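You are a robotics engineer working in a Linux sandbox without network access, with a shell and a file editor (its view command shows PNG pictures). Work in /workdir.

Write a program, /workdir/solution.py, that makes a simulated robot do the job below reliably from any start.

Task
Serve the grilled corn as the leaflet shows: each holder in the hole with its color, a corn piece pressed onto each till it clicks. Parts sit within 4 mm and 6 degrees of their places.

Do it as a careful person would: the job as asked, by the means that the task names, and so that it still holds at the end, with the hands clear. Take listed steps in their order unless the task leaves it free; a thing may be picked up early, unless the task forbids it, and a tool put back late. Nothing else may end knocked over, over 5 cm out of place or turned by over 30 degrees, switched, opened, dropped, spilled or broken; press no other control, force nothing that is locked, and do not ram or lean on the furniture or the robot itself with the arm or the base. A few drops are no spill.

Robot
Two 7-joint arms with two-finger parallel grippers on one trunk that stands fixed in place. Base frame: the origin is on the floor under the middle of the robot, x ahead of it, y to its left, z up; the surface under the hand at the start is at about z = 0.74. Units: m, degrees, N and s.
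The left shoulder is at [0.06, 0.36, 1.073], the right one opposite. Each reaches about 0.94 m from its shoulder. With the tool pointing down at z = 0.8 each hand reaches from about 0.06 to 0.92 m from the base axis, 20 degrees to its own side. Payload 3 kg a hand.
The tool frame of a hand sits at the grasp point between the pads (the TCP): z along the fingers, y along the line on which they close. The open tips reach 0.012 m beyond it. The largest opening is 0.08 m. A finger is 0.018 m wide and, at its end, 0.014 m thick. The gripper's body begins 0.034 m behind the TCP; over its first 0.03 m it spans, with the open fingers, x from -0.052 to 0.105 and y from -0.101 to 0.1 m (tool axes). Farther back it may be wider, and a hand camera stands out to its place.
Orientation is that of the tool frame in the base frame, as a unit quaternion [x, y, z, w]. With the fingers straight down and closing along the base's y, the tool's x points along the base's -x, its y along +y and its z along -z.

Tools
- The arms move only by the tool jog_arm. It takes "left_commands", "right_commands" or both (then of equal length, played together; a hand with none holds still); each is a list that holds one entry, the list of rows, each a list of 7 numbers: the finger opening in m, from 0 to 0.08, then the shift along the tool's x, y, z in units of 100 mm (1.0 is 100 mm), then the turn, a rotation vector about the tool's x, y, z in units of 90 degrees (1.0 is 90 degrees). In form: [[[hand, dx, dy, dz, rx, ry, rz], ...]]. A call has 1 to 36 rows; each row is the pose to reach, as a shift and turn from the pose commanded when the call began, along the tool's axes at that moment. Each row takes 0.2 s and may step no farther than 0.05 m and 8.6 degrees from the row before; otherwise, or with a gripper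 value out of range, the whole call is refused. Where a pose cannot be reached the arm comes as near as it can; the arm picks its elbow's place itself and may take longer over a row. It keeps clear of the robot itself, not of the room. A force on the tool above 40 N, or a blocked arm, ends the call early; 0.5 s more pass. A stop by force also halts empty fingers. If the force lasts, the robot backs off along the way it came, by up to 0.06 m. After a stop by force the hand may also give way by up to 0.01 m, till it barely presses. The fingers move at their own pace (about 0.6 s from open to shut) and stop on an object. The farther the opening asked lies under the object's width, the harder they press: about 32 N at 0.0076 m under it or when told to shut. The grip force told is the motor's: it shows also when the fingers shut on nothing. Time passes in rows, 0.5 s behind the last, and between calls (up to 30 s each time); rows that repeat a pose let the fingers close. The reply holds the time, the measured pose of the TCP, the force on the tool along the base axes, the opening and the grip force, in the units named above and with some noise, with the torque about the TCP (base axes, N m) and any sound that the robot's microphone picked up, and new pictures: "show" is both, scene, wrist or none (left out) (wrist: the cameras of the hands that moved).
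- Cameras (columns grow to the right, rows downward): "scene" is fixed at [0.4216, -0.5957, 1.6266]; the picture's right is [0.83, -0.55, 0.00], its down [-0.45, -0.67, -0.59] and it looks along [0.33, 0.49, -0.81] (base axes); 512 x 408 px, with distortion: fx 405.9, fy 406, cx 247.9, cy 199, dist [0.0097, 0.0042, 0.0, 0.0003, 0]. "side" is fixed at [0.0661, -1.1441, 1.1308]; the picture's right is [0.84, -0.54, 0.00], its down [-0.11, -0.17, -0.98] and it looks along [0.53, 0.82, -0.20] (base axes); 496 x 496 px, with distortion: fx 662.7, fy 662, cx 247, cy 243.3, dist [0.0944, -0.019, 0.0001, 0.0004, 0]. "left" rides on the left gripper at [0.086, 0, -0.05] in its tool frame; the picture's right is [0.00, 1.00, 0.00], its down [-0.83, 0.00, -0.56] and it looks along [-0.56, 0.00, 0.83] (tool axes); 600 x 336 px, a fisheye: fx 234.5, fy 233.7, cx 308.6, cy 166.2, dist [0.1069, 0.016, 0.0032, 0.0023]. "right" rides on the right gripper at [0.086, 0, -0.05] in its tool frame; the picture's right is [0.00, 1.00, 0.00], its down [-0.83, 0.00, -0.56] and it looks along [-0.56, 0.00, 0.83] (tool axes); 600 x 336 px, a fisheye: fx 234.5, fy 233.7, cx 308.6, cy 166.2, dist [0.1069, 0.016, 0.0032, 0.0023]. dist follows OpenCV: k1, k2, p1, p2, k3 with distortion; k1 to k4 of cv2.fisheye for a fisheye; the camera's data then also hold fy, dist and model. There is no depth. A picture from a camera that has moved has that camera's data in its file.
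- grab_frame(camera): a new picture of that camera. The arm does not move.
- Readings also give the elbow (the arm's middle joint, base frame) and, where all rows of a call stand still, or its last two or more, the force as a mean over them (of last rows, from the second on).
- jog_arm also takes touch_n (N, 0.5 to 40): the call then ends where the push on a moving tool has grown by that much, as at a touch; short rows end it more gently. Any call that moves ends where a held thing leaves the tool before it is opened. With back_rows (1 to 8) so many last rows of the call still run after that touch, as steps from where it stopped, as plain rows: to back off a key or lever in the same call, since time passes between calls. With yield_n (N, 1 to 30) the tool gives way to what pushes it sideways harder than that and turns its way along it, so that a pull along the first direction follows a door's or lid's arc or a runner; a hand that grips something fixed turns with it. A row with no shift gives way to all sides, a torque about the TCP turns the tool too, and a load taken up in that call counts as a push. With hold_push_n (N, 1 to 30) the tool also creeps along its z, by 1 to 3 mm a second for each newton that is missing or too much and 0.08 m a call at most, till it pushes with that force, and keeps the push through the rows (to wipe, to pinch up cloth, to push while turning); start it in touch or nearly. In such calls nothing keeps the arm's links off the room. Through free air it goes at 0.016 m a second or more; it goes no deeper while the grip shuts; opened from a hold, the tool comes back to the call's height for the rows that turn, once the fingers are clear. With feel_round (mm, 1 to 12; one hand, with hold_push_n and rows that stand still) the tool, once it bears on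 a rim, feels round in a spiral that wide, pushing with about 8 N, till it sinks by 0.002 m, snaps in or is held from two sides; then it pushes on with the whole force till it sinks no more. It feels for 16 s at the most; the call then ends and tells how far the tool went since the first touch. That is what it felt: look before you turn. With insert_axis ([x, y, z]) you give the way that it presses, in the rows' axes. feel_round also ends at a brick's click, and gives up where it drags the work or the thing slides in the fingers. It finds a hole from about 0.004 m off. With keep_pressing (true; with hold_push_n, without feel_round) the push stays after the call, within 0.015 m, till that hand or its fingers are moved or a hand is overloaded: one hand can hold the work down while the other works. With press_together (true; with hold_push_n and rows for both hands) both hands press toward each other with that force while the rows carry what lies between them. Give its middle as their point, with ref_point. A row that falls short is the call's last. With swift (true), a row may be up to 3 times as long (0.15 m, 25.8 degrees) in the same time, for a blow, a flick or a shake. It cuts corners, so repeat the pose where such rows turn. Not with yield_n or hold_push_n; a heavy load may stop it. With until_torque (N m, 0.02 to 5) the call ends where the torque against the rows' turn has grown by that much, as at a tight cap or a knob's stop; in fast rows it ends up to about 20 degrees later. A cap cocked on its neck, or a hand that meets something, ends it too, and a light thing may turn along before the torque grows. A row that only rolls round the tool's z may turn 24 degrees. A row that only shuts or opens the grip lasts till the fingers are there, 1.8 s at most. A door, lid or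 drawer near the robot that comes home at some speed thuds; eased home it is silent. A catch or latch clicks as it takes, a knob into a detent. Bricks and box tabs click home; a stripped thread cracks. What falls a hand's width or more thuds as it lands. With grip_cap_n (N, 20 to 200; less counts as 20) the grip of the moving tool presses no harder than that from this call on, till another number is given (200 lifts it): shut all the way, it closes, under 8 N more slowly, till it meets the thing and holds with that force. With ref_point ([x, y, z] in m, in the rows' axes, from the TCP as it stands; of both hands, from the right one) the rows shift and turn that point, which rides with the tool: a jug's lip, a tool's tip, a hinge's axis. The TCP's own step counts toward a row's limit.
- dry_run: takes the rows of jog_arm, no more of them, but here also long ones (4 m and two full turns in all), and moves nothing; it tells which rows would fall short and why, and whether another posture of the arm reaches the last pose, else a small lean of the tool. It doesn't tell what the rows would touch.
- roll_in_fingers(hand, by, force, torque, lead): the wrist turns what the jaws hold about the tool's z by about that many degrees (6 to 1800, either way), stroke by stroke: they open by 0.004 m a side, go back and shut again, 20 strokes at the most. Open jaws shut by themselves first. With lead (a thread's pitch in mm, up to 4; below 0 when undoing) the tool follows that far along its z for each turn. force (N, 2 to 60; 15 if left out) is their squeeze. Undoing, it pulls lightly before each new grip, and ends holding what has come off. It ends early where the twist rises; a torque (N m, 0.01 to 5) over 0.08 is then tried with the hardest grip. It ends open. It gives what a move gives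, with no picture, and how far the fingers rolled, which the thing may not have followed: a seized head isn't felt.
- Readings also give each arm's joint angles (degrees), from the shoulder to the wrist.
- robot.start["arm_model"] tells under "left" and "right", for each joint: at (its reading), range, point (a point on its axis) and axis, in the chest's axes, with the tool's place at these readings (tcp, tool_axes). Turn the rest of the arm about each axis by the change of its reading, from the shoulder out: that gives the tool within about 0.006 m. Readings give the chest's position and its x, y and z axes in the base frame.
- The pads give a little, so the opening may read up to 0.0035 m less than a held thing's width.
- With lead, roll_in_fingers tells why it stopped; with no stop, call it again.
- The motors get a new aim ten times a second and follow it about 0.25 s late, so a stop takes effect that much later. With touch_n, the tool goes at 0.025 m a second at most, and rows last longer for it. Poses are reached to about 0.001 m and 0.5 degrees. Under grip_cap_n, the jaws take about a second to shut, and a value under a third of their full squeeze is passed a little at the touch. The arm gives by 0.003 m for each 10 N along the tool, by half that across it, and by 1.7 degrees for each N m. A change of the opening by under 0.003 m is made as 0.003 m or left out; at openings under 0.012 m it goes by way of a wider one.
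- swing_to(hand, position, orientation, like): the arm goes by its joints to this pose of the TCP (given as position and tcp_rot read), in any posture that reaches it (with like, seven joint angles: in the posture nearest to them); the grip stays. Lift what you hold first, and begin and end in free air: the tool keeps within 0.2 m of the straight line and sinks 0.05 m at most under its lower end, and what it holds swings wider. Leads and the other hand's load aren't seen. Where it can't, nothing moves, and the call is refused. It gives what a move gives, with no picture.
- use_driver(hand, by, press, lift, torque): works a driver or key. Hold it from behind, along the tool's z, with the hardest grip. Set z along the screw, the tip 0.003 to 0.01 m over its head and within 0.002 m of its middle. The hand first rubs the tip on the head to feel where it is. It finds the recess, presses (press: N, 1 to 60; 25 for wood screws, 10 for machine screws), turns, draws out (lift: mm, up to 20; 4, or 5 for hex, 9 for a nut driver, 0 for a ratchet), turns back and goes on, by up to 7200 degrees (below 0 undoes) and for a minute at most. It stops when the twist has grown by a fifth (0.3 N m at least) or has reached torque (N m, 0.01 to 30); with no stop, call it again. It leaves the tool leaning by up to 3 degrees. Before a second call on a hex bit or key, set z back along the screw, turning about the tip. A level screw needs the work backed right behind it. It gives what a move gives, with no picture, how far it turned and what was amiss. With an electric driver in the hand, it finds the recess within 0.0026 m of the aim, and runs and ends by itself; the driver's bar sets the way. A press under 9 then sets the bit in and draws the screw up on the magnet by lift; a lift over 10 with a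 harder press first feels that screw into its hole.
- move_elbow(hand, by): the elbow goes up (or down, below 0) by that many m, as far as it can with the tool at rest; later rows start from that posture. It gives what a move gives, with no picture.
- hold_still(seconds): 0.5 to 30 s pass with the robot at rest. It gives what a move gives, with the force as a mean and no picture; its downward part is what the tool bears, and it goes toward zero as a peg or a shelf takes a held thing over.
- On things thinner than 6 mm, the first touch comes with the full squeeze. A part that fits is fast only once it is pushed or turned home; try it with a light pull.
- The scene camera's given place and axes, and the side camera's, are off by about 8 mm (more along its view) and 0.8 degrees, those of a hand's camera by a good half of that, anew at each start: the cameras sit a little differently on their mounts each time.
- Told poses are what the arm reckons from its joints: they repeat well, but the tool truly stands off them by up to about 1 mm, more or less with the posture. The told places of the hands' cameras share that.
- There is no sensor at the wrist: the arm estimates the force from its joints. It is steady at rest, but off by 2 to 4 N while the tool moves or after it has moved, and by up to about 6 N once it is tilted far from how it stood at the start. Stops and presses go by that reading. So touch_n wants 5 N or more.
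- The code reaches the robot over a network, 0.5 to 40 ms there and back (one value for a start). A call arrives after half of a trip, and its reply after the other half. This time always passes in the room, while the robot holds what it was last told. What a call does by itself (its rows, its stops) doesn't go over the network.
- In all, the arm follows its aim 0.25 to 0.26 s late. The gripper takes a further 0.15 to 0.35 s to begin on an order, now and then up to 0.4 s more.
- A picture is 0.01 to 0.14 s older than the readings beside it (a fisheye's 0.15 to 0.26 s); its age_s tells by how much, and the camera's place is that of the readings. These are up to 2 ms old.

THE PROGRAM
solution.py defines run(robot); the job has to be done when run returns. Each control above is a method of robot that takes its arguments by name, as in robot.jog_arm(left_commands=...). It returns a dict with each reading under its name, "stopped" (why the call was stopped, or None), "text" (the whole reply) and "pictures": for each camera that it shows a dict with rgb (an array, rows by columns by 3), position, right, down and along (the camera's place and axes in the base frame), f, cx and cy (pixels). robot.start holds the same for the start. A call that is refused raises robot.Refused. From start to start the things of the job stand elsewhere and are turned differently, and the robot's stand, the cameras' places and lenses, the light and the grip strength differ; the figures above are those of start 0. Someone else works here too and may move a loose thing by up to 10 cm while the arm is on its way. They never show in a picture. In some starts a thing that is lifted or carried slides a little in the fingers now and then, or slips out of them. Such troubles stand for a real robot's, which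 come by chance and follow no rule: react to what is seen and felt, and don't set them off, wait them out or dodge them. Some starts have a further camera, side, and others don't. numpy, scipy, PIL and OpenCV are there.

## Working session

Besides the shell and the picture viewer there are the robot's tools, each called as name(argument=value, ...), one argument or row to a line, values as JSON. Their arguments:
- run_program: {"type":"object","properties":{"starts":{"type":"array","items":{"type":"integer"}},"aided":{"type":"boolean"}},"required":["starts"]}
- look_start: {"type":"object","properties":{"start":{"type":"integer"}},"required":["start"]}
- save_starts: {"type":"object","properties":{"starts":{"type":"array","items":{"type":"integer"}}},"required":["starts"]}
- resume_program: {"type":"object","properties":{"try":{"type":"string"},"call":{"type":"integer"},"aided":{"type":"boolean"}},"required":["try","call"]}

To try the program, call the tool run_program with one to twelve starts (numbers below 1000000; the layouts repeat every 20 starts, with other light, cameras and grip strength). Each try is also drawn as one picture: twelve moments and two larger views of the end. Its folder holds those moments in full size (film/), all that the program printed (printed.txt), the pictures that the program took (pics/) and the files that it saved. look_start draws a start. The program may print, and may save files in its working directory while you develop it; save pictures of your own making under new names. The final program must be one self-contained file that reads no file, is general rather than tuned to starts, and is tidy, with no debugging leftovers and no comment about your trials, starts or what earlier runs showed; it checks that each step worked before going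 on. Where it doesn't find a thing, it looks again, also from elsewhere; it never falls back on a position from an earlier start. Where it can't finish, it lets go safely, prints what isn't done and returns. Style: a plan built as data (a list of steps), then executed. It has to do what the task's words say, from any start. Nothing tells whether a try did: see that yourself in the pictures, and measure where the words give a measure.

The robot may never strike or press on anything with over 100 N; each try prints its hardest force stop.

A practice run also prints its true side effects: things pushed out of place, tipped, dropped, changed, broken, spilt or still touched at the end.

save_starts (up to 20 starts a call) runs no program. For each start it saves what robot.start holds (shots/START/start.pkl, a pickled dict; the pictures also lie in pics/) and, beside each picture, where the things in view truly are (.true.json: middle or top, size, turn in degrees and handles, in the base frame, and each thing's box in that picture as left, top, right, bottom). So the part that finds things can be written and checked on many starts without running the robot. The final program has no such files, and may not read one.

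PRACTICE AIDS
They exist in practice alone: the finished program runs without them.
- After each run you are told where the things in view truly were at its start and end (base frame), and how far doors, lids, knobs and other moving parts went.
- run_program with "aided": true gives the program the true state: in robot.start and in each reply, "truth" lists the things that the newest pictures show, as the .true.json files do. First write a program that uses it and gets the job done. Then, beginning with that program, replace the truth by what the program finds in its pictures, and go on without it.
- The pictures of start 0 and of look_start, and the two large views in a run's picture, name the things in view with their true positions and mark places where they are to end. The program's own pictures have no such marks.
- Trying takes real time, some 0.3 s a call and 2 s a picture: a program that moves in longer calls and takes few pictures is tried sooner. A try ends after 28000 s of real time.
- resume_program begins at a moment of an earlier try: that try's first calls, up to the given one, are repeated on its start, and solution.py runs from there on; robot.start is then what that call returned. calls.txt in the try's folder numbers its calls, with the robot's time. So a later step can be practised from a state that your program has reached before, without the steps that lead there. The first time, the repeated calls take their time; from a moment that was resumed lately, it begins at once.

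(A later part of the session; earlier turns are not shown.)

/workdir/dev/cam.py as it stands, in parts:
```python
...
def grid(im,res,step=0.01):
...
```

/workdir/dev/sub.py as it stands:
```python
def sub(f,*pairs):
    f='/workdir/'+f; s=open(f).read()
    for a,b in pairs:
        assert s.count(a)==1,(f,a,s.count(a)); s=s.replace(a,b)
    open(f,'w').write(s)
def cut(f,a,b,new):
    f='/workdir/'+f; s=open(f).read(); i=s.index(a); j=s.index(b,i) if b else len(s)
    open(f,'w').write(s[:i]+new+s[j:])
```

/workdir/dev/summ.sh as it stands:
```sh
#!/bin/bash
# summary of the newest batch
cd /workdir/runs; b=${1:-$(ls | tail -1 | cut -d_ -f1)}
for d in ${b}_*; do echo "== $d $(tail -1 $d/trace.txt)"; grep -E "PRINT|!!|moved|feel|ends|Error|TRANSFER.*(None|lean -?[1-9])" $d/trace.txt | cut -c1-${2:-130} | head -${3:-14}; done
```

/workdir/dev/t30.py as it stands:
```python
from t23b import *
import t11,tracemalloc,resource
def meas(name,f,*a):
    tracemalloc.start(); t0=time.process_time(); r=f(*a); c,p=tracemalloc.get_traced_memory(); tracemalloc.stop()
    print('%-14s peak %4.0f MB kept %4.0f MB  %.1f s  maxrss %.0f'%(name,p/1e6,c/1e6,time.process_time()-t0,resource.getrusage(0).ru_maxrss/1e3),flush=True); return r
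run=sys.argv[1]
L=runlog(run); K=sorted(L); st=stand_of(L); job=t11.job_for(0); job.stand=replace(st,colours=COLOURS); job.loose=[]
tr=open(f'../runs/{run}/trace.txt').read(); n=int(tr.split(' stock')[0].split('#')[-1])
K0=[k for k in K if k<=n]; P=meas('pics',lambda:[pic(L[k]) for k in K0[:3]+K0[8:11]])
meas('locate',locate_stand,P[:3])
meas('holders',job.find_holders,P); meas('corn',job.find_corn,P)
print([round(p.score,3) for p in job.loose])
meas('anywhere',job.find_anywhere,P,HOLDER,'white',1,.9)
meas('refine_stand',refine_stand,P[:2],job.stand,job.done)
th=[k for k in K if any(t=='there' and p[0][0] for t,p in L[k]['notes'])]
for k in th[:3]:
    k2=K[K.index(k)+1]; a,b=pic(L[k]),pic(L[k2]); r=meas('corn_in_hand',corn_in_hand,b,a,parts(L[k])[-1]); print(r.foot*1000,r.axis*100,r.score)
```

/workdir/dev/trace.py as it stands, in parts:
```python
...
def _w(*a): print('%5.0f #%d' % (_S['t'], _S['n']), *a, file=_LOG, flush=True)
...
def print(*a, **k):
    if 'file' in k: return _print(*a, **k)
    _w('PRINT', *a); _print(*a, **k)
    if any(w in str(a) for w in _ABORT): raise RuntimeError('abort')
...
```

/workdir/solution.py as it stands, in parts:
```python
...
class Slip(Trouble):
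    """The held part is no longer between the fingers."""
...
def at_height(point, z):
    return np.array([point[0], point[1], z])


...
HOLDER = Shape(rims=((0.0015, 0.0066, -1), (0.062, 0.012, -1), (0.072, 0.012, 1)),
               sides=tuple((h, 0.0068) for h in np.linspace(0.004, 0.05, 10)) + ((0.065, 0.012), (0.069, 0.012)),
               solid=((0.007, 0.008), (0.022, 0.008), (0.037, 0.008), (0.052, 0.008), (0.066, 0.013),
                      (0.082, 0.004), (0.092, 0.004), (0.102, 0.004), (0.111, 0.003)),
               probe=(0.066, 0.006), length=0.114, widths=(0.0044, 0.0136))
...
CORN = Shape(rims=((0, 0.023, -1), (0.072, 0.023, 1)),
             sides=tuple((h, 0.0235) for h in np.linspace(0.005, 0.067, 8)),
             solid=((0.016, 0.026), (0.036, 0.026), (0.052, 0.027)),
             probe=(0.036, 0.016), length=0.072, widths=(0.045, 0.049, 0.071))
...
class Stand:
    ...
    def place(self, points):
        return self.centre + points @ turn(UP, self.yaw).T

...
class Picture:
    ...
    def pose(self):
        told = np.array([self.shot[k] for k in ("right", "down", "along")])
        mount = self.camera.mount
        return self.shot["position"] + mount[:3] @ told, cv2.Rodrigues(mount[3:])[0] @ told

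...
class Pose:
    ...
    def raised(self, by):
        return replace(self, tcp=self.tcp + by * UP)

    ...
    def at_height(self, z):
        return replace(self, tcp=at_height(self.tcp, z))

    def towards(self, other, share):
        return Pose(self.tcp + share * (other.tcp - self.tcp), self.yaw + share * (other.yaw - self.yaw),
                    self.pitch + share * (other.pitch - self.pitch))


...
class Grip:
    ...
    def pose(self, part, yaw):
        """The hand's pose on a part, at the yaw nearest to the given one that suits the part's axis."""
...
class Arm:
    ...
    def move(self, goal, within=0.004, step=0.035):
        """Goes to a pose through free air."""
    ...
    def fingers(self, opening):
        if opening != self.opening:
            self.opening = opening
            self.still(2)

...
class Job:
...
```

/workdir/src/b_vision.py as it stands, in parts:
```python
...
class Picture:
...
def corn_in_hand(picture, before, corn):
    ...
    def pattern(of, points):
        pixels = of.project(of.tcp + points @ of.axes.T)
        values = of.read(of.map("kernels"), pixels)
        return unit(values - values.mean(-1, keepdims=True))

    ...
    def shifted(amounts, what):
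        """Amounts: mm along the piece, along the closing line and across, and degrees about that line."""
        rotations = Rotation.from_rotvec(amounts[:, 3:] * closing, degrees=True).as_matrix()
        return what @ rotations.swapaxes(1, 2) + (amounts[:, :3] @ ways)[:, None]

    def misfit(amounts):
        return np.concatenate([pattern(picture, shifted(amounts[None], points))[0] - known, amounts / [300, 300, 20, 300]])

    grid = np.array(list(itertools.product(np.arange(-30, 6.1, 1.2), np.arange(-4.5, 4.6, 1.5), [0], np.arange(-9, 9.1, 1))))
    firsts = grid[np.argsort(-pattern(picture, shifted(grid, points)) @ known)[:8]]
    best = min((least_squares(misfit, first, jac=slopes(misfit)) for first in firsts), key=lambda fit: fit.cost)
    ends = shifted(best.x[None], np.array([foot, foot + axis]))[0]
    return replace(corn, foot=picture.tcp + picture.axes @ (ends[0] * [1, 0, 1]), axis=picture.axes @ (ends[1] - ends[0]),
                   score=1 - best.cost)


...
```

```bash
cd /workdir/dev; python3 - <<'E'
from sub import *
sub('src/b_vision.py',("""    firsts = grid[np.argsort(-pattern(picture, shifted(grid, points)) @ known)[:8]]
""","""    likeness = np.concatenate([pattern(picture, shifted(some, points)) @ known for some in np.array_split(grid, 40)])
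    firsts = grid[np.argsort(-likeness)[:8]]
"""))
E
python3 t30.py 020_start61 | tail -6; cd ../runs; grep -n -B3 -A12 "white part is not between" 020_start48/trace.txt | cut -c1-190; ../dev/summ.sh 020 150 12
```

```text
corn_in_hand   peak   16 MB kept    4 MB  2.8 s  maxrss 239
[ 737.33 -197.31  780.69] [ 1.57  0.37 99.99] 0.7040857596514409
corn_in_hand   peak   16 MB kept    4 MB  3.2 s  maxrss 239
[ 607.06 -187.65  782.14] [ 0.07 -1.27 99.99] 0.8102590110670076
corn_in_hand   peak   16 MB kept    4 MB  2.9 s  maxrss 239
[ 668.93 -259.42  781.9 ] [ -0.45  -0.24 100.  ] 0.9186092314614239
22-  137 #65 TRANSFER left white lean 0 pick yaw -10 pitch 0 -> white [662.9 -72.4 812.2] 
23-  143 #68   sight white@[717.8 245.2 801. ] sc 0.71 err [-0.2 -0.8  0. ] tilt 0/0 shift [ 0.6 -1.2  0. ]
24-  148 #71   there white@[721.7 244.5 801. ] sc 0.17 err [ 3.7 -1.5  0. ] tilt 0/0 [ 3.9 -0.7  0. ]
25:  149 #72 PRINT fetch: the white part is not between the fingers
26-  163 #80   seated white@[663.4 -72.  812.2] sc 0.28 err [ -54.6 -318.    11.2] tilt 0/0 shift [0.6 0.5 0. ] 0.00
27-  189 #94 again [622.  -21.9 787.2] 106.3 
28-            corn@[ 603.9 -274.3  778. ] sc 0.84 err [ 1.9 -0.3 -2. ] tilt 0/0 
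29-            corn@[ 735.8 -273.6  778. ] sc 0.81 err [ 1.8  0.4 -2. ] tilt 0/0 
30-            corn@[ 495.3 -334.4  765.5] L80 sc 0.78 err [ 2.3 -0.4  1.5] tilt 90/90 
31-            corn@[ 737.  -406.2  778. ] sc 0.75 err [ 3.  -0.2 -2. ] tilt 0/0 
32-            corn@[ 669.3 -340.2  778. ] sc 0.72 err [ 1.3 -0.2 -2. ] tilt 0/0 
33-            white@[717.3 247.4 801. ] sc 0.83 err [-0.7  1.4  0. ] tilt 0/0 
34-            blue@[597.3 255.4 801. ] sc 0.86 err [-1.7  0.4  0. ] tilt 0/0 
35-            green@[724.4 367.8 801. ] sc 0.90 err [-2.6  1.8  0. ] tilt 0/0 
36-            purple@[661.3 312.2 801. ] sc 0.92 err [-1.7  2.2  0. ] tilt 0/0
37-  189 #94 TRANSFER left white lean 0 pick yaw -10 pitch 0 -> white [662.8 -72.5 812.2] 
== 020_start44   445 #250   there corn@[ 651.9 -374.7  778. ] sc 0.90 err [-0.1 -0.7 -2. ] tilt 0/0 [ 1.6 -0.5  0. ]
  258 #140 TRANSFER left white lean -14 pick yaw -14 pitch -14 -> white [ 629.  -243.2  812.5] 
  298 #165 TRANSFER right blue lean -8 pick yaw 40 pitch -8 -> blue [ 673.5 -179.   812.5] 
== 020_start48   389 #219   held corn@[ 733.2 -275.5  818.3] sc 0.83 err [-0.8 -0.5 -1.7] tilt 0/1 dfoot [-0.   0.  -0.3] dlean 0.6 NOM err [-0.4 -0.5 -2. ] tilt 0/0 yaw 7
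  149 #72 PRINT fetch: the white part is not between the fingers
== 020_start51   553 #306 cpu 113
  260 #154 TRANSFER right corn lean -8 pick yaw 22 pitch -8 -> purple [757.9  49.2 865.6] 
  451 #254   ends -1 -0.08
  451 #254 TRANSFER left corn lean 65 pick yaw -80 pitch -25 -> None [ 510. -180.  776.] 
  553 #306 PRINT The corn is served.
== 020_start60   691 #377 cpu 146
   67 #39 TRANSFER left green lean -8 pick yaw 30 pitch -8 -> green [757.6 -14.6 812.1] 
  255 #150 PRINT fetch: the part slid in the fingers and was put back
  331 #195 TRANSFER right corn lean -8 pick yaw 18 pitch -8 -> purple [750.8  63.1 865.1] 
  482 #274    !! the part slipped out of the fingers [ 784.4 -455.8  835. ]
  482 #274 PRINT fetch: the part slipped out of the fingers
  598 #329   ends 1 0.38
  598 #329 TRANSFER right corn lean -41 pick yaw 71 pitch 49 -> None [ 570. -240.  776.] 
  691 #377 PRINT The corn is served.
== 020_start61   578 #311 cpu 115
   68 #40 TRANSFER left red lean -8 pick yaw 8 pitch -8 -> red [744.3 -46.2 812.2] 
  458 #257   ends -1 -0.06
  458 #257 TRANSFER left corn lean -41 pick yaw -213 pitch 49 -> None [ 480. -240.  776.] 
  578 #311 PRINT The corn is served.
== 020_start62   566 #303 cpu 126
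  170 #85   feel [ 2.1 -0.6 -2.4] [1.3, -2.0, -0.3] ()
  466 #255   ends -1 0.58
  466 #255 TRANSFER right corn lean -41 pick yaw -62 pitch 49 -> None [ 510. -180.  776.] 
  566 #303 PRINT The corn is served.
== 020_start63   622 #343 cpu 121
  451 #255   ends 1 0.54
  451 #255 TRANSFER left corn lean 65 pick yaw -17 pitch -27 -> None [450. -90. 776.] 
  524 #292    !! the part slipped out of the fingers [449.6 -88.2 831.5]
  524 #292 PRINT fetch: the part slipped out of the fingers
  622 #343 PRINT The corn is served.
== 020_start65   688 #353 cpu 186
   68 #40 TRANSFER left red lean -14 pick yaw -10 pitch -14 -> red [782.6 -64.2 812.3] 
  260 #152 TRANSFER right corn lean -8 pick yaw 27 pitch -8 -> white [763.6  11.6 865.3] 
  447 #251   ends -1 0.44
  447 #251 TRANSFER right corn lean -90 pick yaw -14 pitch 0 -> None [ 600.  -240.   763.5] lying
  480 #259    !! the part slipped out of the fingers [ 721.  -348.5  807.1]
  480 #259 PRINT fetch: the part slipped out of the fingers
  531 #282   ends -1 0.50
  531 #282 TRANSFER right corn lean -90 pick yaw -14 pitch 0 -> None [ 600.  -240.   763.5] lying
  580 #302 TRANSFER right corn lean -41 pick yaw -45 pitch 49 -> None [540. -60. 776.] 
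  688 #353 PRINT The corn is served.
== 020_start66   593 #320 cpu 143
  455 #257   ends 1 0.31
  455 #257 TRANSFER right corn lean -90 pick yaw 54 pitch 0 -> None [ 480.  -360.   763.5] lying
  503 #276 TRANSFER right corn lean -41 pick yaw -0 pitch 49 -> None [ 480. -360.  776.] 
  593 #320 PRINT The corn is served.
== 020_start67   632 #332 cpu 156
   68 #39 TRANSFER left red lean -8 pick yaw -6 pitch -8 -> red [728.4 -97.6 812.6] 
  473 #262   ends 1 0.41
  473 #262 TRANSFER right corn lean -90 pick yaw 75 pitch 0 -> None [ 480.  -330.   763.5] lying
  523 #281 TRANSFER right corn lean -41 pick yaw 0 pitch 49 -> None [ 480. -330.  776.] 
  534 #284 TRANSFER right corn lean -41 pick yaw -1 pitch 49 -> None [ 480. -300.  776.] 
  632 #332 PRINT The corn is served.
== 020_start69   558 #312 cpu 125
   71 #42 TRANSFER left red lean -8 pick yaw -10 pitch -8 -> red [749.5 -52.6 812.2] 
  138 #68 TRANSFER left purple lean -8 pick yaw 2 pitch -8 -> purple [ 585.2 -227.6  812.2] 
  453 #259   ends -1 0.56
  453 #259 TRANSFER right corn lean -41 pick yaw -61 pitch 49 -> None [ 510. -330.  776.] 
  558 #312 PRINT The corn is served.
== 020_start70   573 #312 cpu 119
  265 #155 TRANSFER right corn lean -8 pick yaw 25 pitch -8 -> green [714.5  83.3 865.1] 
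  457 #256   ends 1 0.32
  457 #256 TRANSFER left corn lean 65 pick yaw -131 pitch -25 -> None [450.  60. 776.] 
  573 #312 PRINT The corn is served.
```

```bash
cd /workdir; cat > dev/drophook.py <<'E'

_deliver = Job.deliver; _D = {}
def _dd(self):
    if 'rng' not in _D:
        _D['rng'] = rng = np.random.default_rng(int(self.arms[0].robot.start["left_position"][0] * 1e4) + int(self.arms[0].robot.start["pictures"]["left"]["rgb"].sum()) % 1000)
        _D['n'] = Counter()
        _D['at'] = {(CORN, int(rng.integers(0, 2))), (CORN, int(rng.integers(3, 5))), (CORN, int(rng.integers(6, 8)))}
        if rng.random() < 0.6: _D['at'].add((HOLDER, int(rng.integers(0, 5))))
    rng, shape = _D['rng'], self.load.part.shape; _D['n'][shape] += 1
    if (shape, _D['n'][shape] - 1) in _D['at']:
        load = self.load; arm = load.arm
        if rng.random() < 0.4:
            arm.move(arm.pose.raised(rng.uniform(0.01, 0.08)))
        else:
            z = 0.955 if load.part.shape is HOLDER else 0.98
            arm.move(arm.pose.at_height(z))
            arm.move(arm.pose.towards(load.place.at_height(z), rng.uniform(0.0, 0.9)))
        _w('   !! DROP', load.part.colour, arm.tcp * 1000)
        arm.fingers(0.06 if load.part.shape is HOLDER else 0.08)
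        raise Slip('dropped')
    return _deliver(self)
_dd.__name__ = 'deliver'; Job.deliver = _dd
E
cat src/*.py dev/trace.py dev/drophook.py > solution.py; python3 -c "
import pickle; s=pickle.load(open('shots/0/start.pkl','rb')); print(s['pictures'].keys())"
```

```text
dict_keys(['scene', 'right', 'left', 'side'])
```

run_program(
  starts=[1,3,4,7,8,10,13,16,18,19],
  aided=true,
)

```text
start 1: the program ran to its end; ended at 1445 s after 724 calls; force stops 0; side effects: none; picture: runs/021_start1/film.png
truly, at the start (base frame, m): corn stand middle [0.631, 0.002, 0.763], turned 169.0 degrees; red corn holder middle [0.621, 0.44, 0.801], turned -98.0 degrees; white corn holder middle [0.723, 0.304, 0.801], turned -98.0 degrees; blue corn holder middle [0.604, 0.321, 0.801], turned -98.0 degrees; green corn holder middle [0.74, 0.423, 0.801], turned -98.0 degrees; purple corn holder middle [0.672, 0.372, 0.801], turned -98.0 degrees; grilled corn piece middle [0.739, -0.197, 0.78], turned 87.0 degrees; grilled corn piece middle [0.731, -0.329, 0.78], turned 87.0 degrees; grilled corn piece middle [0.669, -0.259, 0.78], turned 87.0 degrees; grilled corn piece middle [0.607, -0.189, 0.78], turned 87.0 degrees; grilled corn piece middle [0.593, -0.34, 0.768], turned 145.0 degrees; brown prep tray middle [0.669, -0.259, 0.745], turned -93.0 degrees; black prep tray middle [0.672, 0.372, 0.752], turned -98.0 degrees; napkin middle [0.626, -0.534, 0.757], its own corners [[0.604, -0.535, 0.74], [0.559, -0.607, 0.741], [0.653, -0.536, 0.741], [0.661, -0.41, 0.743]], 23% lying open; corn leaflet middle [0.913, 0.08, 0.873], turned -90.0 degrees
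truly, at the end (base frame, m): corn stand middle [0.631, 0.002, 0.763], turned 169.0 degrees; red corn holder middle [0.744, -0.045, 0.812], turned -136.0 degrees; white corn holder middle [0.695, 0.016, 0.812], turned -122.0 degrees; blue corn holder middle [0.626, -0.023, 0.812], turned -128.0 degrees; green corn holder middle [0.668, 0.212, 0.752], turned 123.0 degrees; purple corn holder middle [0.508, 0.0, 0.812], turned -138.0 degrees; grilled corn piece middle [0.744, -0.045, 0.865], turned 99.0 degrees; grilled corn piece middle [0.508, 0.0, 0.865], turned 123.0 degrees; grilled corn piece middle [0.626, -0.023, 0.865], turned 34.0 degrees; grilled corn piece middle [0.695, 0.016, 0.865], turned 104.0 degrees; grilled corn piece middle [0.597, -0.333, 0.768], turned 57.0 degrees; napkin middle [0.626, -0.534, 0.757], its own corners [[0.604, -0.535, 0.74], [0.559, -0.607, 0.741], [0.653, -0.536, 0.741], [0.661, -0.41, 0.743]], 23% lying open; black prep tray middle [0.672, 0.375, 0.752], turned -98.0 degrees
deliver: dropped
fetch: the green part is not between the fingers
fetch: the green part is not between the fingers
fetch: the green part is not between the fingers
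fetch: the green part is no longer where it was
fetch: the green part is no longer where it was
fetch: the green part is no longer where it was
fetch: the green part is no longer where it was
fetch: the green part is no longer where it was
fetch: the green part is no longer where it was
fetch: the green part is not between the fingers
fetch: the green part is not between the fingers
fetch: the green part is not between the fingers
fetch: no way was found to the green hole
deliver: dropped
deliver: dropped
Not done: the green holder is not in its hole; no corn piece is on the green holder

start 3: the program ran to its end; ended at 1253 s after 629 calls; force stops 0; side effects: none; picture: runs/021_start3/film.png
truly, at the start (base frame, m): corn stand middle [0.623, 0.031, 0.763], turned 77.0 degrees; red corn holder middle [0.569, 0.4, 0.801], turned -76.0 degrees; white corn holder middle [0.714, 0.313, 0.801], turned -76.0 degrees; blue corn holder middle [0.598, 0.284, 0.801], turned -76.0 degrees; green corn holder middle [0.685, 0.43, 0.801], turned -76.0 degrees; purple corn holder middle [0.641, 0.357, 0.801], turned -76.0 degrees; grilled corn piece middle [0.745, -0.23, 0.78], turned 88.0 degrees; grilled corn piece middle [0.741, -0.362, 0.78], turned 88.0 degrees; grilled corn piece middle [0.677, -0.294, 0.78], turned 88.0 degrees; grilled corn piece middle [0.613, -0.225, 0.78], turned 88.0 degrees; grilled corn piece middle [0.459, -0.244, 0.764], turned 163.0 degrees; brown prep tray middle [0.677, -0.294, 0.745], turned -92.0 degrees; black prep tray middle [0.641, 0.357, 0.752], turned -76.0 degrees; napkin middle [0.626, -0.584, 0.757], its own corners [[0.604, -0.585, 0.74], [0.559, -0.657, 0.741], [0.653, -0.586, 0.741], [0.661,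 -0.46, 0.743]], 23% lying open
truly, at the end (base frame, m): corn stand middle [0.623, 0.031, 0.763], turned 77.0 degrees; red corn holder middle [0.573, -0.08, 0.812], turned -107.0 degrees; white corn holder middle [0.635, -0.032, 0.812], turned -111.0 degrees; blue corn holder middle [0.599, 0.037, 0.812], turned -99.0 degrees; green corn holder middle [0.785, 0.37, 0.754], turned -96.0 degrees; purple corn holder middle [0.626, 0.154, 0.812], turned -101.0 degrees; grilled corn piece middle [0.599, 0.037, 0.865], turned 113.0 degrees; grilled corn piece middle [0.573, -0.08, 0.865], turned 117.0 degrees; grilled corn piece middle [0.635, -0.032, 0.865], turned 66.0 degrees; grilled corn piece middle [0.626, 0.154, 0.865], turned 117.0 degrees; grilled corn piece middle [0.459, -0.244, 0.764], turned 163.0 degrees; napkin middle [0.626, -0.584, 0.757], its own corners [[0.604, -0.585, 0.74], [0.559, -0.657, 0.741], [0.653, -0.586, 0.741], [0.661, -0.46, 0.743]], 23% lying open; black prep tray middle [0.641, 0.357, 0.752], turned -76.0 degrees
fetch: the holder did not go into the hole
deliver: dropped
fetch: no way was found to the green hole
fetch: no way was found to the green hole
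fetch: no way was found to the green hole
fetch: no way was found to the green hole
fetch: no way was found to the green hole
fetch: the part slid in the fingers and was put back
fetch: no way was found to the green hole
fetch: no way was found to the green hole
fetch: no way was found to the green hole
fetch: no way was found to the green hole
fetch: no way was found to the green hole
fetch: no way was found to the green hole
fetch: no way was found to the green hole
deliver: dropped
deliver: dropped
Not done: the green holder is not in its hole; no corn piece is on the green holder

start 4: the program ran to its end; ended at 1032 s after 576 calls; force stops 0; side effects: grilled cob2 was dropped, not set down; grilled cob4 was dropped, not set down; picture: runs/021_start4/film.png
truly, at the start (base frame, m): corn stand middle [0.681, -0.203, 0.763], turned 15.0 degrees; red corn holder middle [0.643, 0.272, 0.801], turned -79.0 degrees; white corn holder middle [0.784, 0.177, 0.801], turned -79.0 degrees; blue corn holder middle [0.666, 0.154, 0.801], turned -79.0 degrees; green corn holder middle [0.761, 0.295, 0.801], turned -79.0 degrees; purple corn holder middle [0.713, 0.224, 0.801], turned -79.0 degrees; grilled corn piece middle [0.784, -0.374, 0.78], turned 90.0 degrees; grilled corn piece middle [0.784, -0.506, 0.78], turned 90.0 degrees; grilled corn piece middle [0.718, -0.44, 0.78], turned 90.0 degrees; grilled corn piece middle [0.652, -0.374, 0.78], turned 90.0 degrees; grilled corn piece middle [0.522, -0.505, 0.764], turned 55.0 degrees; brown prep tray middle [0.718, -0.44, 0.745], turned -90.0 degrees; black prep tray middle [0.713, 0.224, 0.752], turned -79.0 degrees
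truly, at the end (base frame, m): corn stand middle [0.681, -0.203, 0.763], turned 15.0 degrees; red corn holder middle [0.559, -0.21, 0.812], turned -119.0 degrees; white corn holder middle [0.629, -0.243, 0.812], turned -111.0 degrees; blue corn holder middle [0.674, -0.179, 0.812], turned -103.0 degrees; green corn holder middle [0.746, -0.212, 0.812], turned -139.0 degrees; purple corn holder middle [0.79, -0.148, 0.812], turned -132.0 degrees; grilled corn piece middle [0.79, -0.148, 0.865], turned 108.0 degrees; grilled corn piece middle [0.629, -0.243, 0.865], turned -105.0 degrees; grilled corn piece middle [0.674, -0.179, 0.865], turned 114.0 degrees; grilled corn piece middle [0.746, -0.212, 0.865], turned 104.0 degrees; grilled corn piece middle [0.559, -0.21, 0.865], turned -108.0 degrees
truly, parts that move: pink mailer right front ear turns from 90 (shut) to 0 (open) degrees: -0 at the start, -0 to -0 on the way, -0 at the end; pink mailer front wall turns from 90 (shut) to 0 (open) degrees: 0 at the start, 0 to 0 on the way, 0 at the end; pink mailer left front ear turns from 90 (shut) to 0 (open) degrees: -0 at the start, -0 to -0 on the way, -0 at the end
deliver: dropped
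deliver: dropped
deliver: dropped
deliver: dropped
fetch: the corn part is no longer where it was
The corn is served.

start 7: the program ran to its end; ended at 1617 s after 814 calls; force stops 0; side effects: none; picture: runs/021_start7/film.png
truly, at the start (base frame, m): corn stand middle [0.606, -0.098, 0.763], turned -168.0 degrees; red corn holder middle [0.598, 0.305, 0.801], turned -88.0 degrees; white corn holder middle [0.722, 0.189, 0.801], turned -88.0 degrees; blue corn holder middle [0.602, 0.185, 0.801], turned -88.0 degrees; green corn holder middle [0.718, 0.309, 0.801], turned -88.0 degrees; purple corn holder middle [0.66, 0.247, 0.801], turned -88.0 degrees; grilled corn piece middle [0.737, -0.291, 0.78], turned 87.0 degrees; grilled corn piece middle [0.731, -0.423, 0.78], turned 87.0 degrees; grilled corn piece middle [0.668, -0.354, 0.78], turned 87.0 degrees; grilled corn piece middle [0.605, -0.285, 0.78], turned 87.0 degrees; grilled corn piece middle [0.574, -0.396, 0.768], turned 72.0 degrees; brown prep tray middle [0.668, -0.354, 0.745], turned -93.0 degrees
truly, at the end (base frame, m): corn stand middle [0.606, -0.098, 0.763], turned -168.0 degrees; red corn holder middle [0.728, -0.098, 0.812], turned -117.0 degrees; white corn holder middle [0.659, -0.062, 0.812], turned -110.0 degrees; blue corn holder middle [0.546, 0.096, 0.751], turned -41.0 degrees; green corn holder middle [0.542, -0.086, 0.812], turned -156.0 degrees; purple corn holder middle [0.493, -0.147, 0.812], turned -128.0 degrees; grilled corn piece middle [0.728, -0.098, 0.865], turned 103.0 degrees; grilled corn piece middle [0.542, -0.086, 0.865], turned 122.0 degrees; grilled corn piece middle [0.493, -0.147, 0.865], turned -16.0 degrees; grilled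 corn piece middle [0.659, -0.062, 0.865], turned 9.0 degrees; grilled corn piece middle [0.573, -0.396, 0.768], turned 163.0 degrees; napkin middle [0.626, -0.684, 0.757], its own corners [[0.604, -0.685, 0.74], [0.558, -0.757, 0.741], [0.653, -0.686, 0.741], [0.661, -0.56, 0.743]], 23% lying open
deliver: dropped
fetch: the blue part is not between the fingers
fetch: the blue part is not between the fingers
fetch: the blue part is not between the fingers
fetch: the blue part is not between the fingers
fetch: the blue part is not between the fingers
fetch: the blue part is not between the fingers
fetch: the blue part is not between the fingers
fetch: the blue part is not between the fingers
fetch: the blue part is not between the fingers
fetch: no way was found to the blue hole
fetch: no way was found to the blue hole
fetch: no way was found to the blue hole
fetch: no way was found to the blue hole
deliver: dropped
deliver: dropped
deliver: dropped
Not done: the blue holder is not in its hole; no corn piece is on the blue holder

start 8: the program ran to its end; ended at 870 s after 481 calls; force stops 0; side effects: none; picture: runs/021_start8/film.png
truly, at the start (base frame, m): corn stand middle [0.622, -0.022, 0.763], turned 106.0 degrees; red corn holder middle [0.607, 0.374, 0.801], turned -94.0 degrees; white corn holder middle [0.719, 0.246, 0.801], turned -94.0 degrees; blue corn holder middle [0.599, 0.255, 0.801], turned -94.0 degrees; green corn holder middle [0.727, 0.366, 0.801], turned -94.0 degrees; purple corn holder middle [0.663, 0.31, 0.801], turned -94.0 degrees; grilled corn piece middle [0.734, -0.274, 0.78], turned 90.0 degrees; grilled corn piece middle [0.734, -0.406, 0.78], turned 90.0 degrees; grilled corn piece middle [0.668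, -0.34, 0.78], turned 90.0 degrees; grilled corn piece middle [0.602, -0.274, 0.78], turned 90.0 degrees; grilled corn piece middle [0.493, -0.335, 0.764], turned -100.0 degrees; black prep tray middle [0.663, 0.31, 0.752], turned -94.0 degrees; brown prep tray middle [0.668, -0.34, 0.745], turned -90.0 degrees; corn leaflet middle [0.908, -0.079, 0.873], turned -91.0 degrees
truly, at the end (base frame, m): corn stand middle [0.622, -0.022, 0.763], turned 106.0 degrees; red corn holder middle [0.631, -0.144, 0.812], turned -137.0 degrees; white corn holder middle [0.662, -0.073, 0.812], turned -135.0 degrees; blue corn holder middle [0.598, -0.028, 0.812], turned -119.0 degrees; green corn holder middle [0.629, 0.043, 0.812], turned -154.0 degrees; purple corn holder middle [0.565, 0.087, 0.812], turned -118.0 degrees; grilled corn piece middle [0.565, 0.087, 0.865], turned 94.0 degrees; grilled corn piece middle [0.598, -0.028, 0.865], turned -51.0 degrees; grilled corn piece middle [0.662, -0.073, 0.865], turned 129.0 degrees; grilled corn piece middle [0.629, 0.043, 0.865], turned 116.0 degrees; grilled corn piece middle [0.631, -0.144, 0.865], turned 59.0 degrees; napkin middle [0.626, -0.634, 0.757], its own corners [[0.604, -0.635, 0.74], [0.558, -0.707, 0.741], [0.653, -0.636, 0.741], [0.661, -0.51, 0.743]], 23% lying open
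deliver: dropped
deliver: dropped
deliver: dropped
deliver: the part slipped out of the fingers
The corn is served.

start 10: the program ran to its end; ended at 1368 s after 656 calls; force stops 0; side effects: none; picture: runs/021_start10/film.png
truly, at the start (base frame, m): corn stand middle [0.698, 0.021, 0.763], turned 98.0 degrees; red corn holder middle [0.603, 0.43, 0.801], turned -85.0 degrees; white corn holder middle [0.734, 0.321, 0.801], turned -85.0 degrees; blue corn holder middle [0.614, 0.31, 0.801], turned -85.0 degrees; green corn holder middle [0.723, 0.441, 0.801], turned -85.0 degrees; purple corn holder middle [0.669, 0.376, 0.801], turned -85.0 degrees; grilled corn piece middle [0.735, -0.245, 0.78], turned 87.0 degrees; grilled corn piece middle [0.728, -0.376, 0.78], turned 87.0 degrees; grilled corn piece middle [0.666, -0.307, 0.78], turned 87.0 degrees; grilled corn piece middle [0.603, -0.237, 0.78], turned 87.0 degrees; grilled corn piece middle [0.482, -0.233, 0.764], turned 139.0 degrees; black prep tray middle [0.669, 0.376, 0.752], turned -85.0 degrees; brown prep tray middle [0.666, -0.307, 0.745], turned -93.0 degrees
truly, at the end (base frame, m): corn stand middle [0.698, 0.021, 0.763], turned 98.0 degrees; red corn holder middle [0.689, -0.101, 0.812], turned -128.0 degrees; white corn holder middle [0.731, -0.035, 0.812], turned -82.0 degrees; blue corn holder middle [0.673, 0.017, 0.812], turned -140.0 degrees; green corn holder middle [0.714, 0.083, 0.812], turned -115.0 degrees; purple corn holder middle [0.657, 0.136, 0.812], turned -106.0 degrees; grilled corn piece middle [0.714, 0.083, 0.865], turned 96.0 degrees; grilled corn piece middle [0.731, -0.035, 0.865], turned 130.0 degrees; grilled corn piece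 middle [0.657, 0.136, 0.865], turned -179.0 degrees; grilled corn piece middle [0.649, 0.082, 0.823], turned 85.0 degrees; grilled corn piece middle [0.673, 0.017, 0.865], turned 151.0 degrees; napkin middle [0.626, -0.584, 0.757], its own corners [[0.604, -0.585, 0.74], [0.559, -0.657, 0.741], [0.653, -0.586, 0.741], [0.661, -0.46, 0.743]], 23% lying open; black prep tray middle [0.668, 0.376, 0.752], turned -85.0 degrees
deliver: dropped
deliver: dropped
deliver: dropped
fetch: no way was found to the red hole
fetch: no way was found to the red hole
fetch: no way was found to the red hole
fetch: no way was found to the red hole
fetch: no way was found to the red hole
fetch: no way was found to the red hole
fetch: no way was found to the red hole
fetch: no way was found to the red hole
fetch: no way was found to the red hole
fetch: no way was found to the red hole
fetch: no way was found to the red hole
fetch: no way was found to the red hole
fetch: no way was found to the red hole
fetch: no way was found to the red hole
Not done: no corn piece is on the red holder

start 13: the program ran to its end; ended at 839 s after 462 calls; force stops 0; side effects: none; picture: runs/021_start13/film.png
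truly, at the start (base frame, m): corn stand middle [0.668, -0.016, 0.763], turned -176.0 degrees; red corn holder middle [0.651, 0.343, 0.801], turned -85.0 degrees; white corn holder middle [0.781, 0.233, 0.801], turned -85.0 degrees; blue corn holder middle [0.661, 0.223, 0.801], turned -85.0 degrees; green corn holder middle [0.771, 0.352, 0.801], turned -85.0 degrees; purple corn holder middle [0.716, 0.288, 0.801], turned -85.0 degrees; grilled corn piece middle [0.793, -0.316, 0.78], turned 90.0 degrees; grilled corn piece middle [0.793, -0.448, 0.78], turned 90.0 degrees; grilled corn piece middle [0.727, -0.382, 0.78], turned 90.0 degrees; grilled corn piece middle [0.661, -0.316, 0.78], turned 90.0 degrees; grilled corn piece middle [0.534, -0.383, 0.764], turned -9.0 degrees; black prep tray middle [0.716, 0.288, 0.752], turned -85.0 degrees; brown prep tray middle [0.727, -0.382, 0.745], turned -90.0 degrees
truly, at the end (base frame, m): corn stand middle [0.668, -0.016, 0.763], turned -176.0 degrees; red corn holder middle [0.789, -0.034, 0.812], turned -112.0 degrees; white corn holder middle [0.726, 0.013, 0.812], turned -103.0 degrees; blue corn holder middle [0.669, -0.041, 0.812], turned -91.0 degrees; green corn holder middle [0.606, 0.005, 0.812], turned -113.0 degrees; purple corn holder middle [0.549, -0.048, 0.812], turned -88.0 degrees; grilled corn piece middle [0.789, -0.034, 0.865], turned 96.0 degrees; grilled corn piece middle [0.669, -0.041, 0.865], turned 125.0 degrees; grilled corn piece middle [0.606, 0.005, 0.865], turned 14.0 degrees; grilled corn piece middle [0.726, 0.013, 0.865], turned 103.0 degrees; grilled corn piece middle [0.549, -0.048, 0.865], turned -105.0 degrees
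deliver: dropped
deliver: dropped
fetch: the part slipped out of the fingers
deliver: dropped
The corn is served.

start 16: the program ran to its end; ended at 861 s after 481 calls; force stops 0; side effects: grilled cob1 was dropped, not set down; grilled cob2 was dropped, not set down; picture: runs/021_start16/film.png
truly, at the start (base frame, m): corn stand middle [0.599, -0.009, 0.763], turned -2.0 degrees; red corn holder middle [0.594, 0.329, 0.801], turned -76.0 degrees; white corn holder middle [0.739, 0.24, 0.801], turned -76.0 degrees; blue corn holder middle [0.622, 0.212, 0.801], turned -76.0 degrees; green corn holder middle [0.711, 0.357, 0.801], turned -76.0 degrees; purple corn holder middle [0.666, 0.285, 0.801], turned -76.0 degrees; grilled corn piece middle [0.717, -0.276, 0.78], turned 82.0 degrees; grilled corn piece middle [0.698, -0.407, 0.78], turned 82.0 degrees; grilled corn piece middle [0.642, -0.332, 0.78], turned 82.0 degrees; grilled corn piece middle [0.587, -0.257, 0.78], turned 82.0 degrees; grilled corn piece middle [0.548, -0.387, 0.768], turned -70.0 degrees; brown prep tray middle [0.642, -0.332, 0.745], turned -98.0 degrees; black prep tray middle [0.666, 0.285, 0.752], turned -76.0 degrees; napkin middle [0.626, -0.634, 0.757], its own corners [[0.604, -0.635, 0.74], [0.559, -0.707, 0.741], [0.653, -0.636, 0.741], [0.661, -0.51, 0.743]], 23% lying open; corn leaflet middle [0.913, -0.02, 0.873], turned -90.0 degrees
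truly, at the end (base frame, m): corn stand middle [0.599, -0.009, 0.763], turned -2.0 degrees; red corn holder middle [0.48, 0.021, 0.812], turned -112.0 degrees; white corn holder middle [0.539, -0.032, 0.812], turned -90.0 degrees; blue corn holder middle [0.6, 0.016, 0.812], turned -94.0 degrees; green corn holder middle [0.658, -0.036, 0.812], turned -92.0 degrees; purple corn holder middle [0.721, 0.011, 0.812], turned -97.0 degrees; grilled corn piece middle [0.721, 0.011, 0.865], turned 104.0 degrees; grilled corn piece middle [0.539, -0.032, 0.865], turned -74.0 degrees; grilled corn piece middle [0.6, 0.016, 0.865], turned 83.0 degrees; grilled corn piece middle [0.658, -0.036, 0.865], turned 115.0 degrees; grilled corn piece middle [0.481, 0.021, 0.865], turned 1.0 degrees; napkin middle [0.626, -0.634, 0.757], its own corners [[0.604, -0.635, 0.74], [0.559, -0.707, 0.741], [0.653, -0.636, 0.741], [0.661, -0.51, 0.743]], 23% lying open
deliver: dropped
deliver: dropped
deliver: dropped
deliver: dropped
The corn is served.

start 18: the program ran to its end; ended at 1229 s after 583 calls; force stops 0; side effects: none; picture: runs/021_start18/film.png
truly, at the start (base frame, m): corn stand middle [0.673, 0.02, 0.763], turned 37.0 degrees; red corn holder middle [0.627, 0.415, 0.801], turned -66.0 degrees; white corn holder middle [0.785, 0.353, 0.801], turned -66.0 degrees; blue corn holder middle [0.676, 0.305, 0.801], turned -66.0 degrees; green corn holder middle [0.737, 0.463, 0.801], turned -66.0 degrees; purple corn holder middle [0.706, 0.384, 0.801], turned -66.0 degrees; grilled corn piece middle [0.77, -0.195, 0.78], turned 95.0 degrees; grilled corn piece middle [0.78, -0.326, 0.78], turned 95.0 degrees; grilled corn piece middle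 [0.709, -0.266, 0.78], turned 95.0 degrees; grilled corn piece middle [0.638, -0.205, 0.78], turned 95.0 degrees; grilled corn piece middle [0.642, -0.301, 0.768], turned -100.0 degrees; brown prep tray middle [0.709, -0.266, 0.745], turned -85.0 degrees; black prep tray middle [0.706, 0.384, 0.752], turned -66.0 degrees; napkin middle [0.676, -0.584, 0.757], its own corners [[0.654, -0.585, 0.74], [0.609, -0.657, 0.741], [0.703, -0.586, 0.741], [0.711, -0.46, 0.743]], 23% lying open
truly, at the end (base frame, m): corn stand middle [0.673, 0.02, 0.763], turned 37.0 degrees; red corn holder middle [0.562, -0.032, 0.812], turned -110.0 degrees; white corn holder middle [0.64, -0.036, 0.812], turned -101.0 degrees; blue corn holder middle [0.658, 0.04, 0.812], turned -105.0 degrees; green corn holder middle [0.775, 0.249, 0.752], turned -69.0 degrees; purple corn holder middle [0.754, 0.112, 0.812], turned -88.0 degrees; grilled corn piece middle [0.754, 0.112, 0.865], turned -173.0 degrees; grilled corn piece middle [0.562, -0.032, 0.865], turned 126.0 degrees; grilled corn piece middle [0.64, -0.036, 0.865], turned 115.0 degrees; grilled corn piece middle [0.658, 0.04, 0.865], turned 173.0 degrees; grilled corn piece middle [0.634, -0.3, 0.768], turned 169.0 degrees; napkin middle [0.676, -0.584, 0.757], its own corners [[0.654, -0.585, 0.74], [0.609, -0.657, 0.741], [0.703, -0.586, 0.741], [0.711, -0.46, 0.743]], 23% lying open
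deliver: dropped
fetch: no way was found to the green hole
fetch: no way was found to the green hole
fetch: no way was found to the green hole
fetch: no way was found to the green hole
fetch: no way was found to the green hole
fetch: no way was found to the green hole
fetch: no way was found to the green hole
fetch: no way was found to the green hole
fetch: no way was found to the green hole
fetch: no way was found to the green hole
fetch: no way was found to the green hole
fetch: no way was found to the green hole
fetch: no way was found to the green hole
deliver: dropped
deliver: dropped
Not done: the green holder is not in its hole; no corn piece is on the green holder

start 19: the program ran to its end; ended at 1040 s after 562 calls; force stops 0; side effects: none; picture: runs/021_start19/film.png
truly, at the start (base frame, m): corn stand middle [0.62, 0.061, 0.763], turned -169.0 degrees; red corn holder middle [0.583, 0.46, 0.801], turned -80.0 degrees; white corn holder middle [0.723, 0.364, 0.801], turned -80.0 degrees; blue corn holder middle [0.605, 0.342, 0.801], turned -80.0 degrees; green corn holder middle [0.701, 0.482, 0.801], turned -80.0 degrees; purple corn holder middle [0.653, 0.412, 0.801], turned -80.0 degrees; grilled corn piece middle [0.727, -0.185, 0.78], turned 77.0 degrees; grilled corn piece middle [0.697, -0.313, 0.78], turned 77.0 degrees; grilled corn piece middle [0.648, -0.234, 0.78], turned 77.0 degrees; grilled corn piece middle [0.598, -0.155, 0.78], turned 77.0 degrees; grilled corn piece middle [0.56, -0.268, 0.768], turned 57.0 degrees; black prep tray middle [0.653, 0.412, 0.752], turned -80.0 degrees; brown prep tray middle [0.648, -0.234, 0.745], turned -103.0 degrees
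truly, at the end (base frame, m): corn stand middle [0.62, 0.061, 0.763], turned -169.0 degrees; red corn holder middle [0.743, 0.06, 0.812], turned -115.0 degrees; white corn holder middle [0.674, 0.097, 0.812], turned -104.0 degrees; blue corn holder middle [0.625, 0.037, 0.812], turned -79.0 degrees; green corn holder middle [0.556, 0.074, 0.812], turned -122.0 degrees; purple corn holder middle [0.507, 0.013, 0.812], turned -128.0 degrees; grilled corn piece middle [0.743, 0.06, 0.865], turned 94.0 degrees; grilled corn piece middle [0.507, 0.013, 0.865], turned 39.0 degrees; grilled corn piece middle [0.625, 0.037, 0.865], turned 114.0 degrees; grilled corn piece middle [0.674, 0.097, 0.865], turned 98.0 degrees; grilled corn piece middle [0.556, 0.074, 0.865], turned -90.0 degrees; napkin middle [0.626, -0.534, 0.756], its own corners [[0.604, -0.535, 0.74], [0.558, -0.607, 0.741], [0.652, -0.536, 0.741], [0.662, -0.409, 0.744]], 23% lying open; black prep tray middle [0.653, 0.412, 0.752], turned -80.0 degrees
deliver: dropped
deliver: dropped
fetch: the part slipped out of the fingers
deliver: dropped
deliver: dropped
fetch: the corn part is not between the fingers
The corn is served.
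```

```bash
cd /workdir/runs; grep -n -m1 -B9 -A22 "did not go into" 021_start3/trace.txt | cut -c1-180; echo; grep -E "TRANSFER|sight|there|PRINT|DROP|blue@" 021_start7/trace.txt | sed -n 16,48p | cut -c1-170
```

```text
28-  167 #86   insert [ 0.5 -0.4 -1. ] [0.6, -1.9, 2.2] ()
29-  170 #89   seated red@[571.7 -79.9 812.9] sc 0.70 err [-1.3  0.1  0.9] tilt 0/0 shift [-1.2 -0.2  0. ] 0.95
30-  170 #89 TRANSFER left green lean 0 pick yaw 6 pitch 0 -> green [660.3  85.3 812.9] 
31-  177 #92   sight green@[684.  430.1 801. ] sc 0.84 err [-1.   1.1  0. ] tilt 0/0 shift [ 0.4 -0.4  0. ]
32-  181 #95   there green@[686.4 430.  801. ] sc 0.83 err [1.4 1.  0. ] tilt 0/0 [ 2.4 -0.2  0. ]
33-  184 #98   held green@[688.8 430.8 815.3] sc 0.89 err [ 2.8  0.8 -4.7] tilt 1/2 dfoot [-3.4 -0.2 25.6] dlean 1.6 NOM err [ 0.7  0.8 20.9] tilt 1/0 yaw 7
34-  187 #100   held green@[684.1 429.9 849.3] sc 0.90 err [ 2.1  0.9 -1.7] tilt 1/1 dfoot [ 1.6  0.2 -3.4] dlean -0.7 NOM err [ 2.9  0.8 -5.2] tilt 1/0 yaw 6
35-  193 #106   insert [ 0.4  0.2 18.3] [-0.4, -1.0, 1.7] ()
36-  210 #107   feel [-4.   1.3 17.5] [-1.1, -4.1, 10.0] ()
37:  210 #107 PRINT fetch: the holder did not go into the hole
38-  230 #117    !! DROP green [663.6 357.4 955.2]
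39-  232 #118    !! ['heard: thud'] None [663.4 357.5 954.8]
40-  232 #118 PRINT deliver: dropped
41-  243 #125   seated green@[659.1  84.4 812.9] sc 0.16 err [-125.9 -285.6   58.9] tilt 97/0 shift [-0.4 -0.4  0. ] 0.00
42-  270 #140 again [622.1  31.6 787.9] 77.5 
43-            corn@[ 458.7 -243.3  765.5] L164 sc 0.94 err [-0.3  0.7  1.5] tilt 90/90 
44-            corn@[ 745.4 -229.2  778. ] sc 0.83 err [ 0.4  0.8 -2. ] tilt 0/0 
45-            corn@[ 742.3 -362.3  778. ] sc 0.79 err [ 1.3 -0.3 -2. ] tilt 0/0 
46-            corn@[ 614.2 -225.4  778. ] sc 0.76 err [ 1.2 -0.4 -2. ] tilt 0/0 
47-            corn@[ 677.8 -293.1  778. ] sc 0.75 err [ 0.8  0.9 -2. ] tilt 0/0 
48-            blue@[596.7 285.4 801. ] sc 0.93 err [-1.3  1.4  0. ] tilt 0/0 
49-            green@[782.8 369.9 756.4] L-3 sc 0.95 err [-2.2 -0.1  2.4] tilt 97/94 
50-            purple@[640.8 357.8 801. ] sc 0.92 err [-1.2  0.8  0. ] tilt 0/0
51-  270 #140 PRINT fetch: no way was found to the green hole
52-  299 #146   seated green@[659.6  84.3 812.9] sc 0.16 err [-125.4 -285.7   58.9] tilt 97/0 shift [ 0.  -0.3  0. ] 0.00
53-  330 #162 again [622.1  31.5 787.9] 77.5 
54-            corn@[ 458.7 -243.3  765.5] L164 sc 0.94 err [-0.3  0.7  1.5] tilt 90/90 
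55-            corn@[ 745.4 -229.2  778. ] sc 0.83 err [ 0.4  0.8 -2. ] tilt 0/0 
56-            corn@[ 742.3 -362.3  778. ] sc 0.79 err [ 1.3 -0.3 -2. ] tilt 0/0 
57-            corn@[ 614.2 -225.4  778. ] sc 0.76 err [ 1.2 -0.4 -2. ] tilt 0/0 
58-            corn@[ 677.8 -293.1  778. ] sc 0.75 err [ 0.8  0.9 -2. ] tilt 0/0 
59-            blue@[596.5 285.4 801. ] sc 0.95 err [-1.5  1.4  0. ] tilt 0/0 

  235 #123 TRANSFER left blue lean 65 pick yaw -78 pitch -20 -> blue [ 610.7 -122.2  812.7] 
  255 #128   sight blue@[595.9  18.9 751.3] L102 sc 0.86 err [-0.1 -1.1 -0.7] tilt 85/85 shift [ 0.3 -2.8  0. ]
  261 #133   there blue@[603.8  24.3 751.3] L102 sc -0.98 err [ 7.8  4.3 -0.7] tilt 85/85 [7.9 5.4 0. ]
  263 #134 PRINT fetch: the blue part is not between the fingers
  278 #141   seated blue@[ 610.9 -122.2  812.7] sc 0.22 err [  14.9 -142.2   60.7] tilt 85/0 shift [0.  0.1 0. ] 0.00
            blue@[595.9  21.  751.3] L101 sc 0.89 err [-0.1  1.  -0.7] tilt 85/85 
  306 #155 TRANSFER left blue lean 65 pick yaw -79 pitch -20 -> blue [ 610.9 -122.3  812.7] 
  325 #160   sight blue@[596.   18.6 751.3] L102 sc 0.86 err [-0.  -1.4 -0.7] tilt 85/85 shift [ 0.  -2.5  0. ]
  329 #163   there blue@[601.3  22.  751.3] L102 sc -1.00 err [ 5.3  2.  -0.7] tilt 85/85 [5.4 3.5 0. ]
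  331 #164 PRINT fetch: the blue part is not between the fingers
  346 #171   seated blue@[ 610.7 -122.5  812.7] sc 0.23 err [  14.7 -142.5   60.7] tilt 85/0 shift [-0.2 -0.2  0. ] 0.00
            blue@[596.   21.7 751.3] L101 sc 0.88 err [-0.   1.7 -0.7] tilt 85/85 
  375 #186 TRANSFER left blue lean 65 pick yaw -79 pitch -20 -> blue [ 611.  -122.3  812.7] 
  391 #191   sight blue@[596.   18.9 751.3] L102 sc 0.86 err [ 0.  -1.1 -0.7] tilt 85/85 shift [ 0.  -2.8  0. ]
  396 #194   there blue@[604.6  20.7 751.3] L102 sc -0.99 err [ 8.6  0.7 -0.7] tilt 85/85 [8.6 1.8 0. ]
  397 #195 PRINT fetch: the blue part is not between the fingers
  414 #203   seated blue@[ 610.5 -122.6  812.7] sc 0.22 err [  14.5 -142.6   60.7] tilt 85/0 shift [-0.2 -0.2  0. ] 0.00
            blue@[595.7  21.2 751.3] L102 sc 0.90 err [-0.3  1.2 -0.7] tilt 85/85 
  440 #218 TRANSFER left blue lean 90 pick yaw -78 pitch 5 -> None [609.   90.  751.3] lying
  457 #222   sight blue@[595.6  22.1 751.3] L101 sc 0.79 err [-0.4  2.1 -0.7] tilt 85/85 shift [-0.2  0.9  0. ]
  463 #227   there blue@[596.1  20.8 751.3] L101 sc 0.46 err [ 0.1  0.8 -0.7] tilt 85/85 [ 0.5 -1.4  0. ]
  481 #240 TRANSFER right blue lean 65 pick yaw 0 pitch -20 -> blue [ 610.7 -122.4  812.7] 
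  495 #247   sight blue@[612.5  90.2 751.3] L180 sc 0.70 err [1.5 1.2 0.3] tilt 85/85 shift [3.6 0.2 0. ]
  500 #250   there blue@[617.9  90.3 751.3] L180 sc -0.66 err [6.9 1.3 0.3] tilt 85/85 [5.4 0.1 0. ]
  501 #251 PRINT fetch: the blue part is not between the fingers
  510 #256   seated blue@[ 610.6 -122.6  812.7] sc 0.23 err [  -0.4 -211.6   61.7] tilt 85/0 shift [-0.1 -0.4  0. ] 0.00
            blue@[611.5  90.  751.3] L-179 sc 0.95 err [0.5 1.  0.3] tilt 85/85 
  540 #272 TRANSFER right blue lean 65 pick yaw 1 pitch -20 -> blue [ 610.8 -122.2  812.7] 
  563 #277   sight blue@[612.3  90.4 751.3] L180 sc 0.72 err [1.3 1.4 0.3] tilt 85/85 shift [0.8 0.4 0. ]
  568 #280   there blue@[617.7  90.2 751.3] L180 sc -0.61 err [6.7 1.2 0.3] tilt 85/85 [ 5.4 -0.1  0. ]
  569 #281 PRINT fetch: the blue part is not between the fingers
  577 #286   seated blue@[ 610.6 -122.6  812.7] sc 0.22 err [  -0.4 -211.6   61.7] tilt 85/0 shift [-0.3 -0.4  0. ] 0.00
            blue@[611.   90.7 751.3] L180 sc 0.93 err [-0.   1.7  0.3] tilt 85/85 
```

```bash
cd /workdir/dev; python3 rv.py 021_start7 2 1.3 128 133 250 227; cat t20.py; grep -l "held [a-bd-z].*dfoot \[.* [0-9][0-9]\.[0-9]\]" ../runs/*/trace.txt
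```

```text
from rv import *
def hih(picture, holder, swing2):
    closing, rims = picture.axes[:, 1], replace(holder, shape=replace(HOLDER, sides=()))
    fits = []
    for slid, swing in [(0.0, 2.5), *((slid, swing2) for slid in np.arange(-0.018, 0.034, 0.006) if abs(slid)>1e-6)]:
        fit = refine([picture], replace(rims, foot=holder.at(-slid)), [0.001 * np.cross(closing, holder.axis), 0.003 * holder.axis],
                     [swing * closing], picture.tcp, stiffness=1.0)
        fits.append(refine([picture], replace(fit, shape=HOLDER), [0.002 * closing]))
        if fits[0].score > 0.9:
            break
    return fits
E=[]
for d in sorted(glob.glob('/workdir/runs/01[56]_*')):
    run=os.path.basename(d); L=runlog(run)
    for k,r in L.items():
        for tag,P in r['notes']:
            if tag=='held' and not P[-1][0]:
                col=P[-1][2]
                try: T=truepart(r,col)
                except IndexError: continue
                tt=[t for t in r['truth'] if col+' corn' in t['name']][0]
                if np.linalg.norm(T.middle-r['p'])>0.1: continue
                lean=round(Grip.of(T,r['p'],r['R']).lean)
                nom=spike_grip(lean).holding(T,r['p'],r['R'])
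                Pc=pic(r); F=hih(Pc,nom,2.5)
                f=max(F,key=lambda f:f.score+0.04*(f is F[0]))
                e=(f.middle-T.middle)*1000
                E.append(np.linalg.norm(e))
                if len(F)>1 or np.linalg.norm(e)>2.5: print(run,k,col,'lean',lean,'tt',tt.get('tilt'),'nom',(nom.middle-T.middle)*1000,'fit',e,'%.2f tilt %.1f'%(f.score,angle_between(f.axis,UP)),np.array([x.score for x in F]),flush=True)
print(len(E),np.percentile(E,[50,90,99,100]))
../runs/015_start34/trace.txt
../runs/015_start43/trace.txt
../runs/020_start60/trace.txt
../runs/021_start3/trace.txt
```

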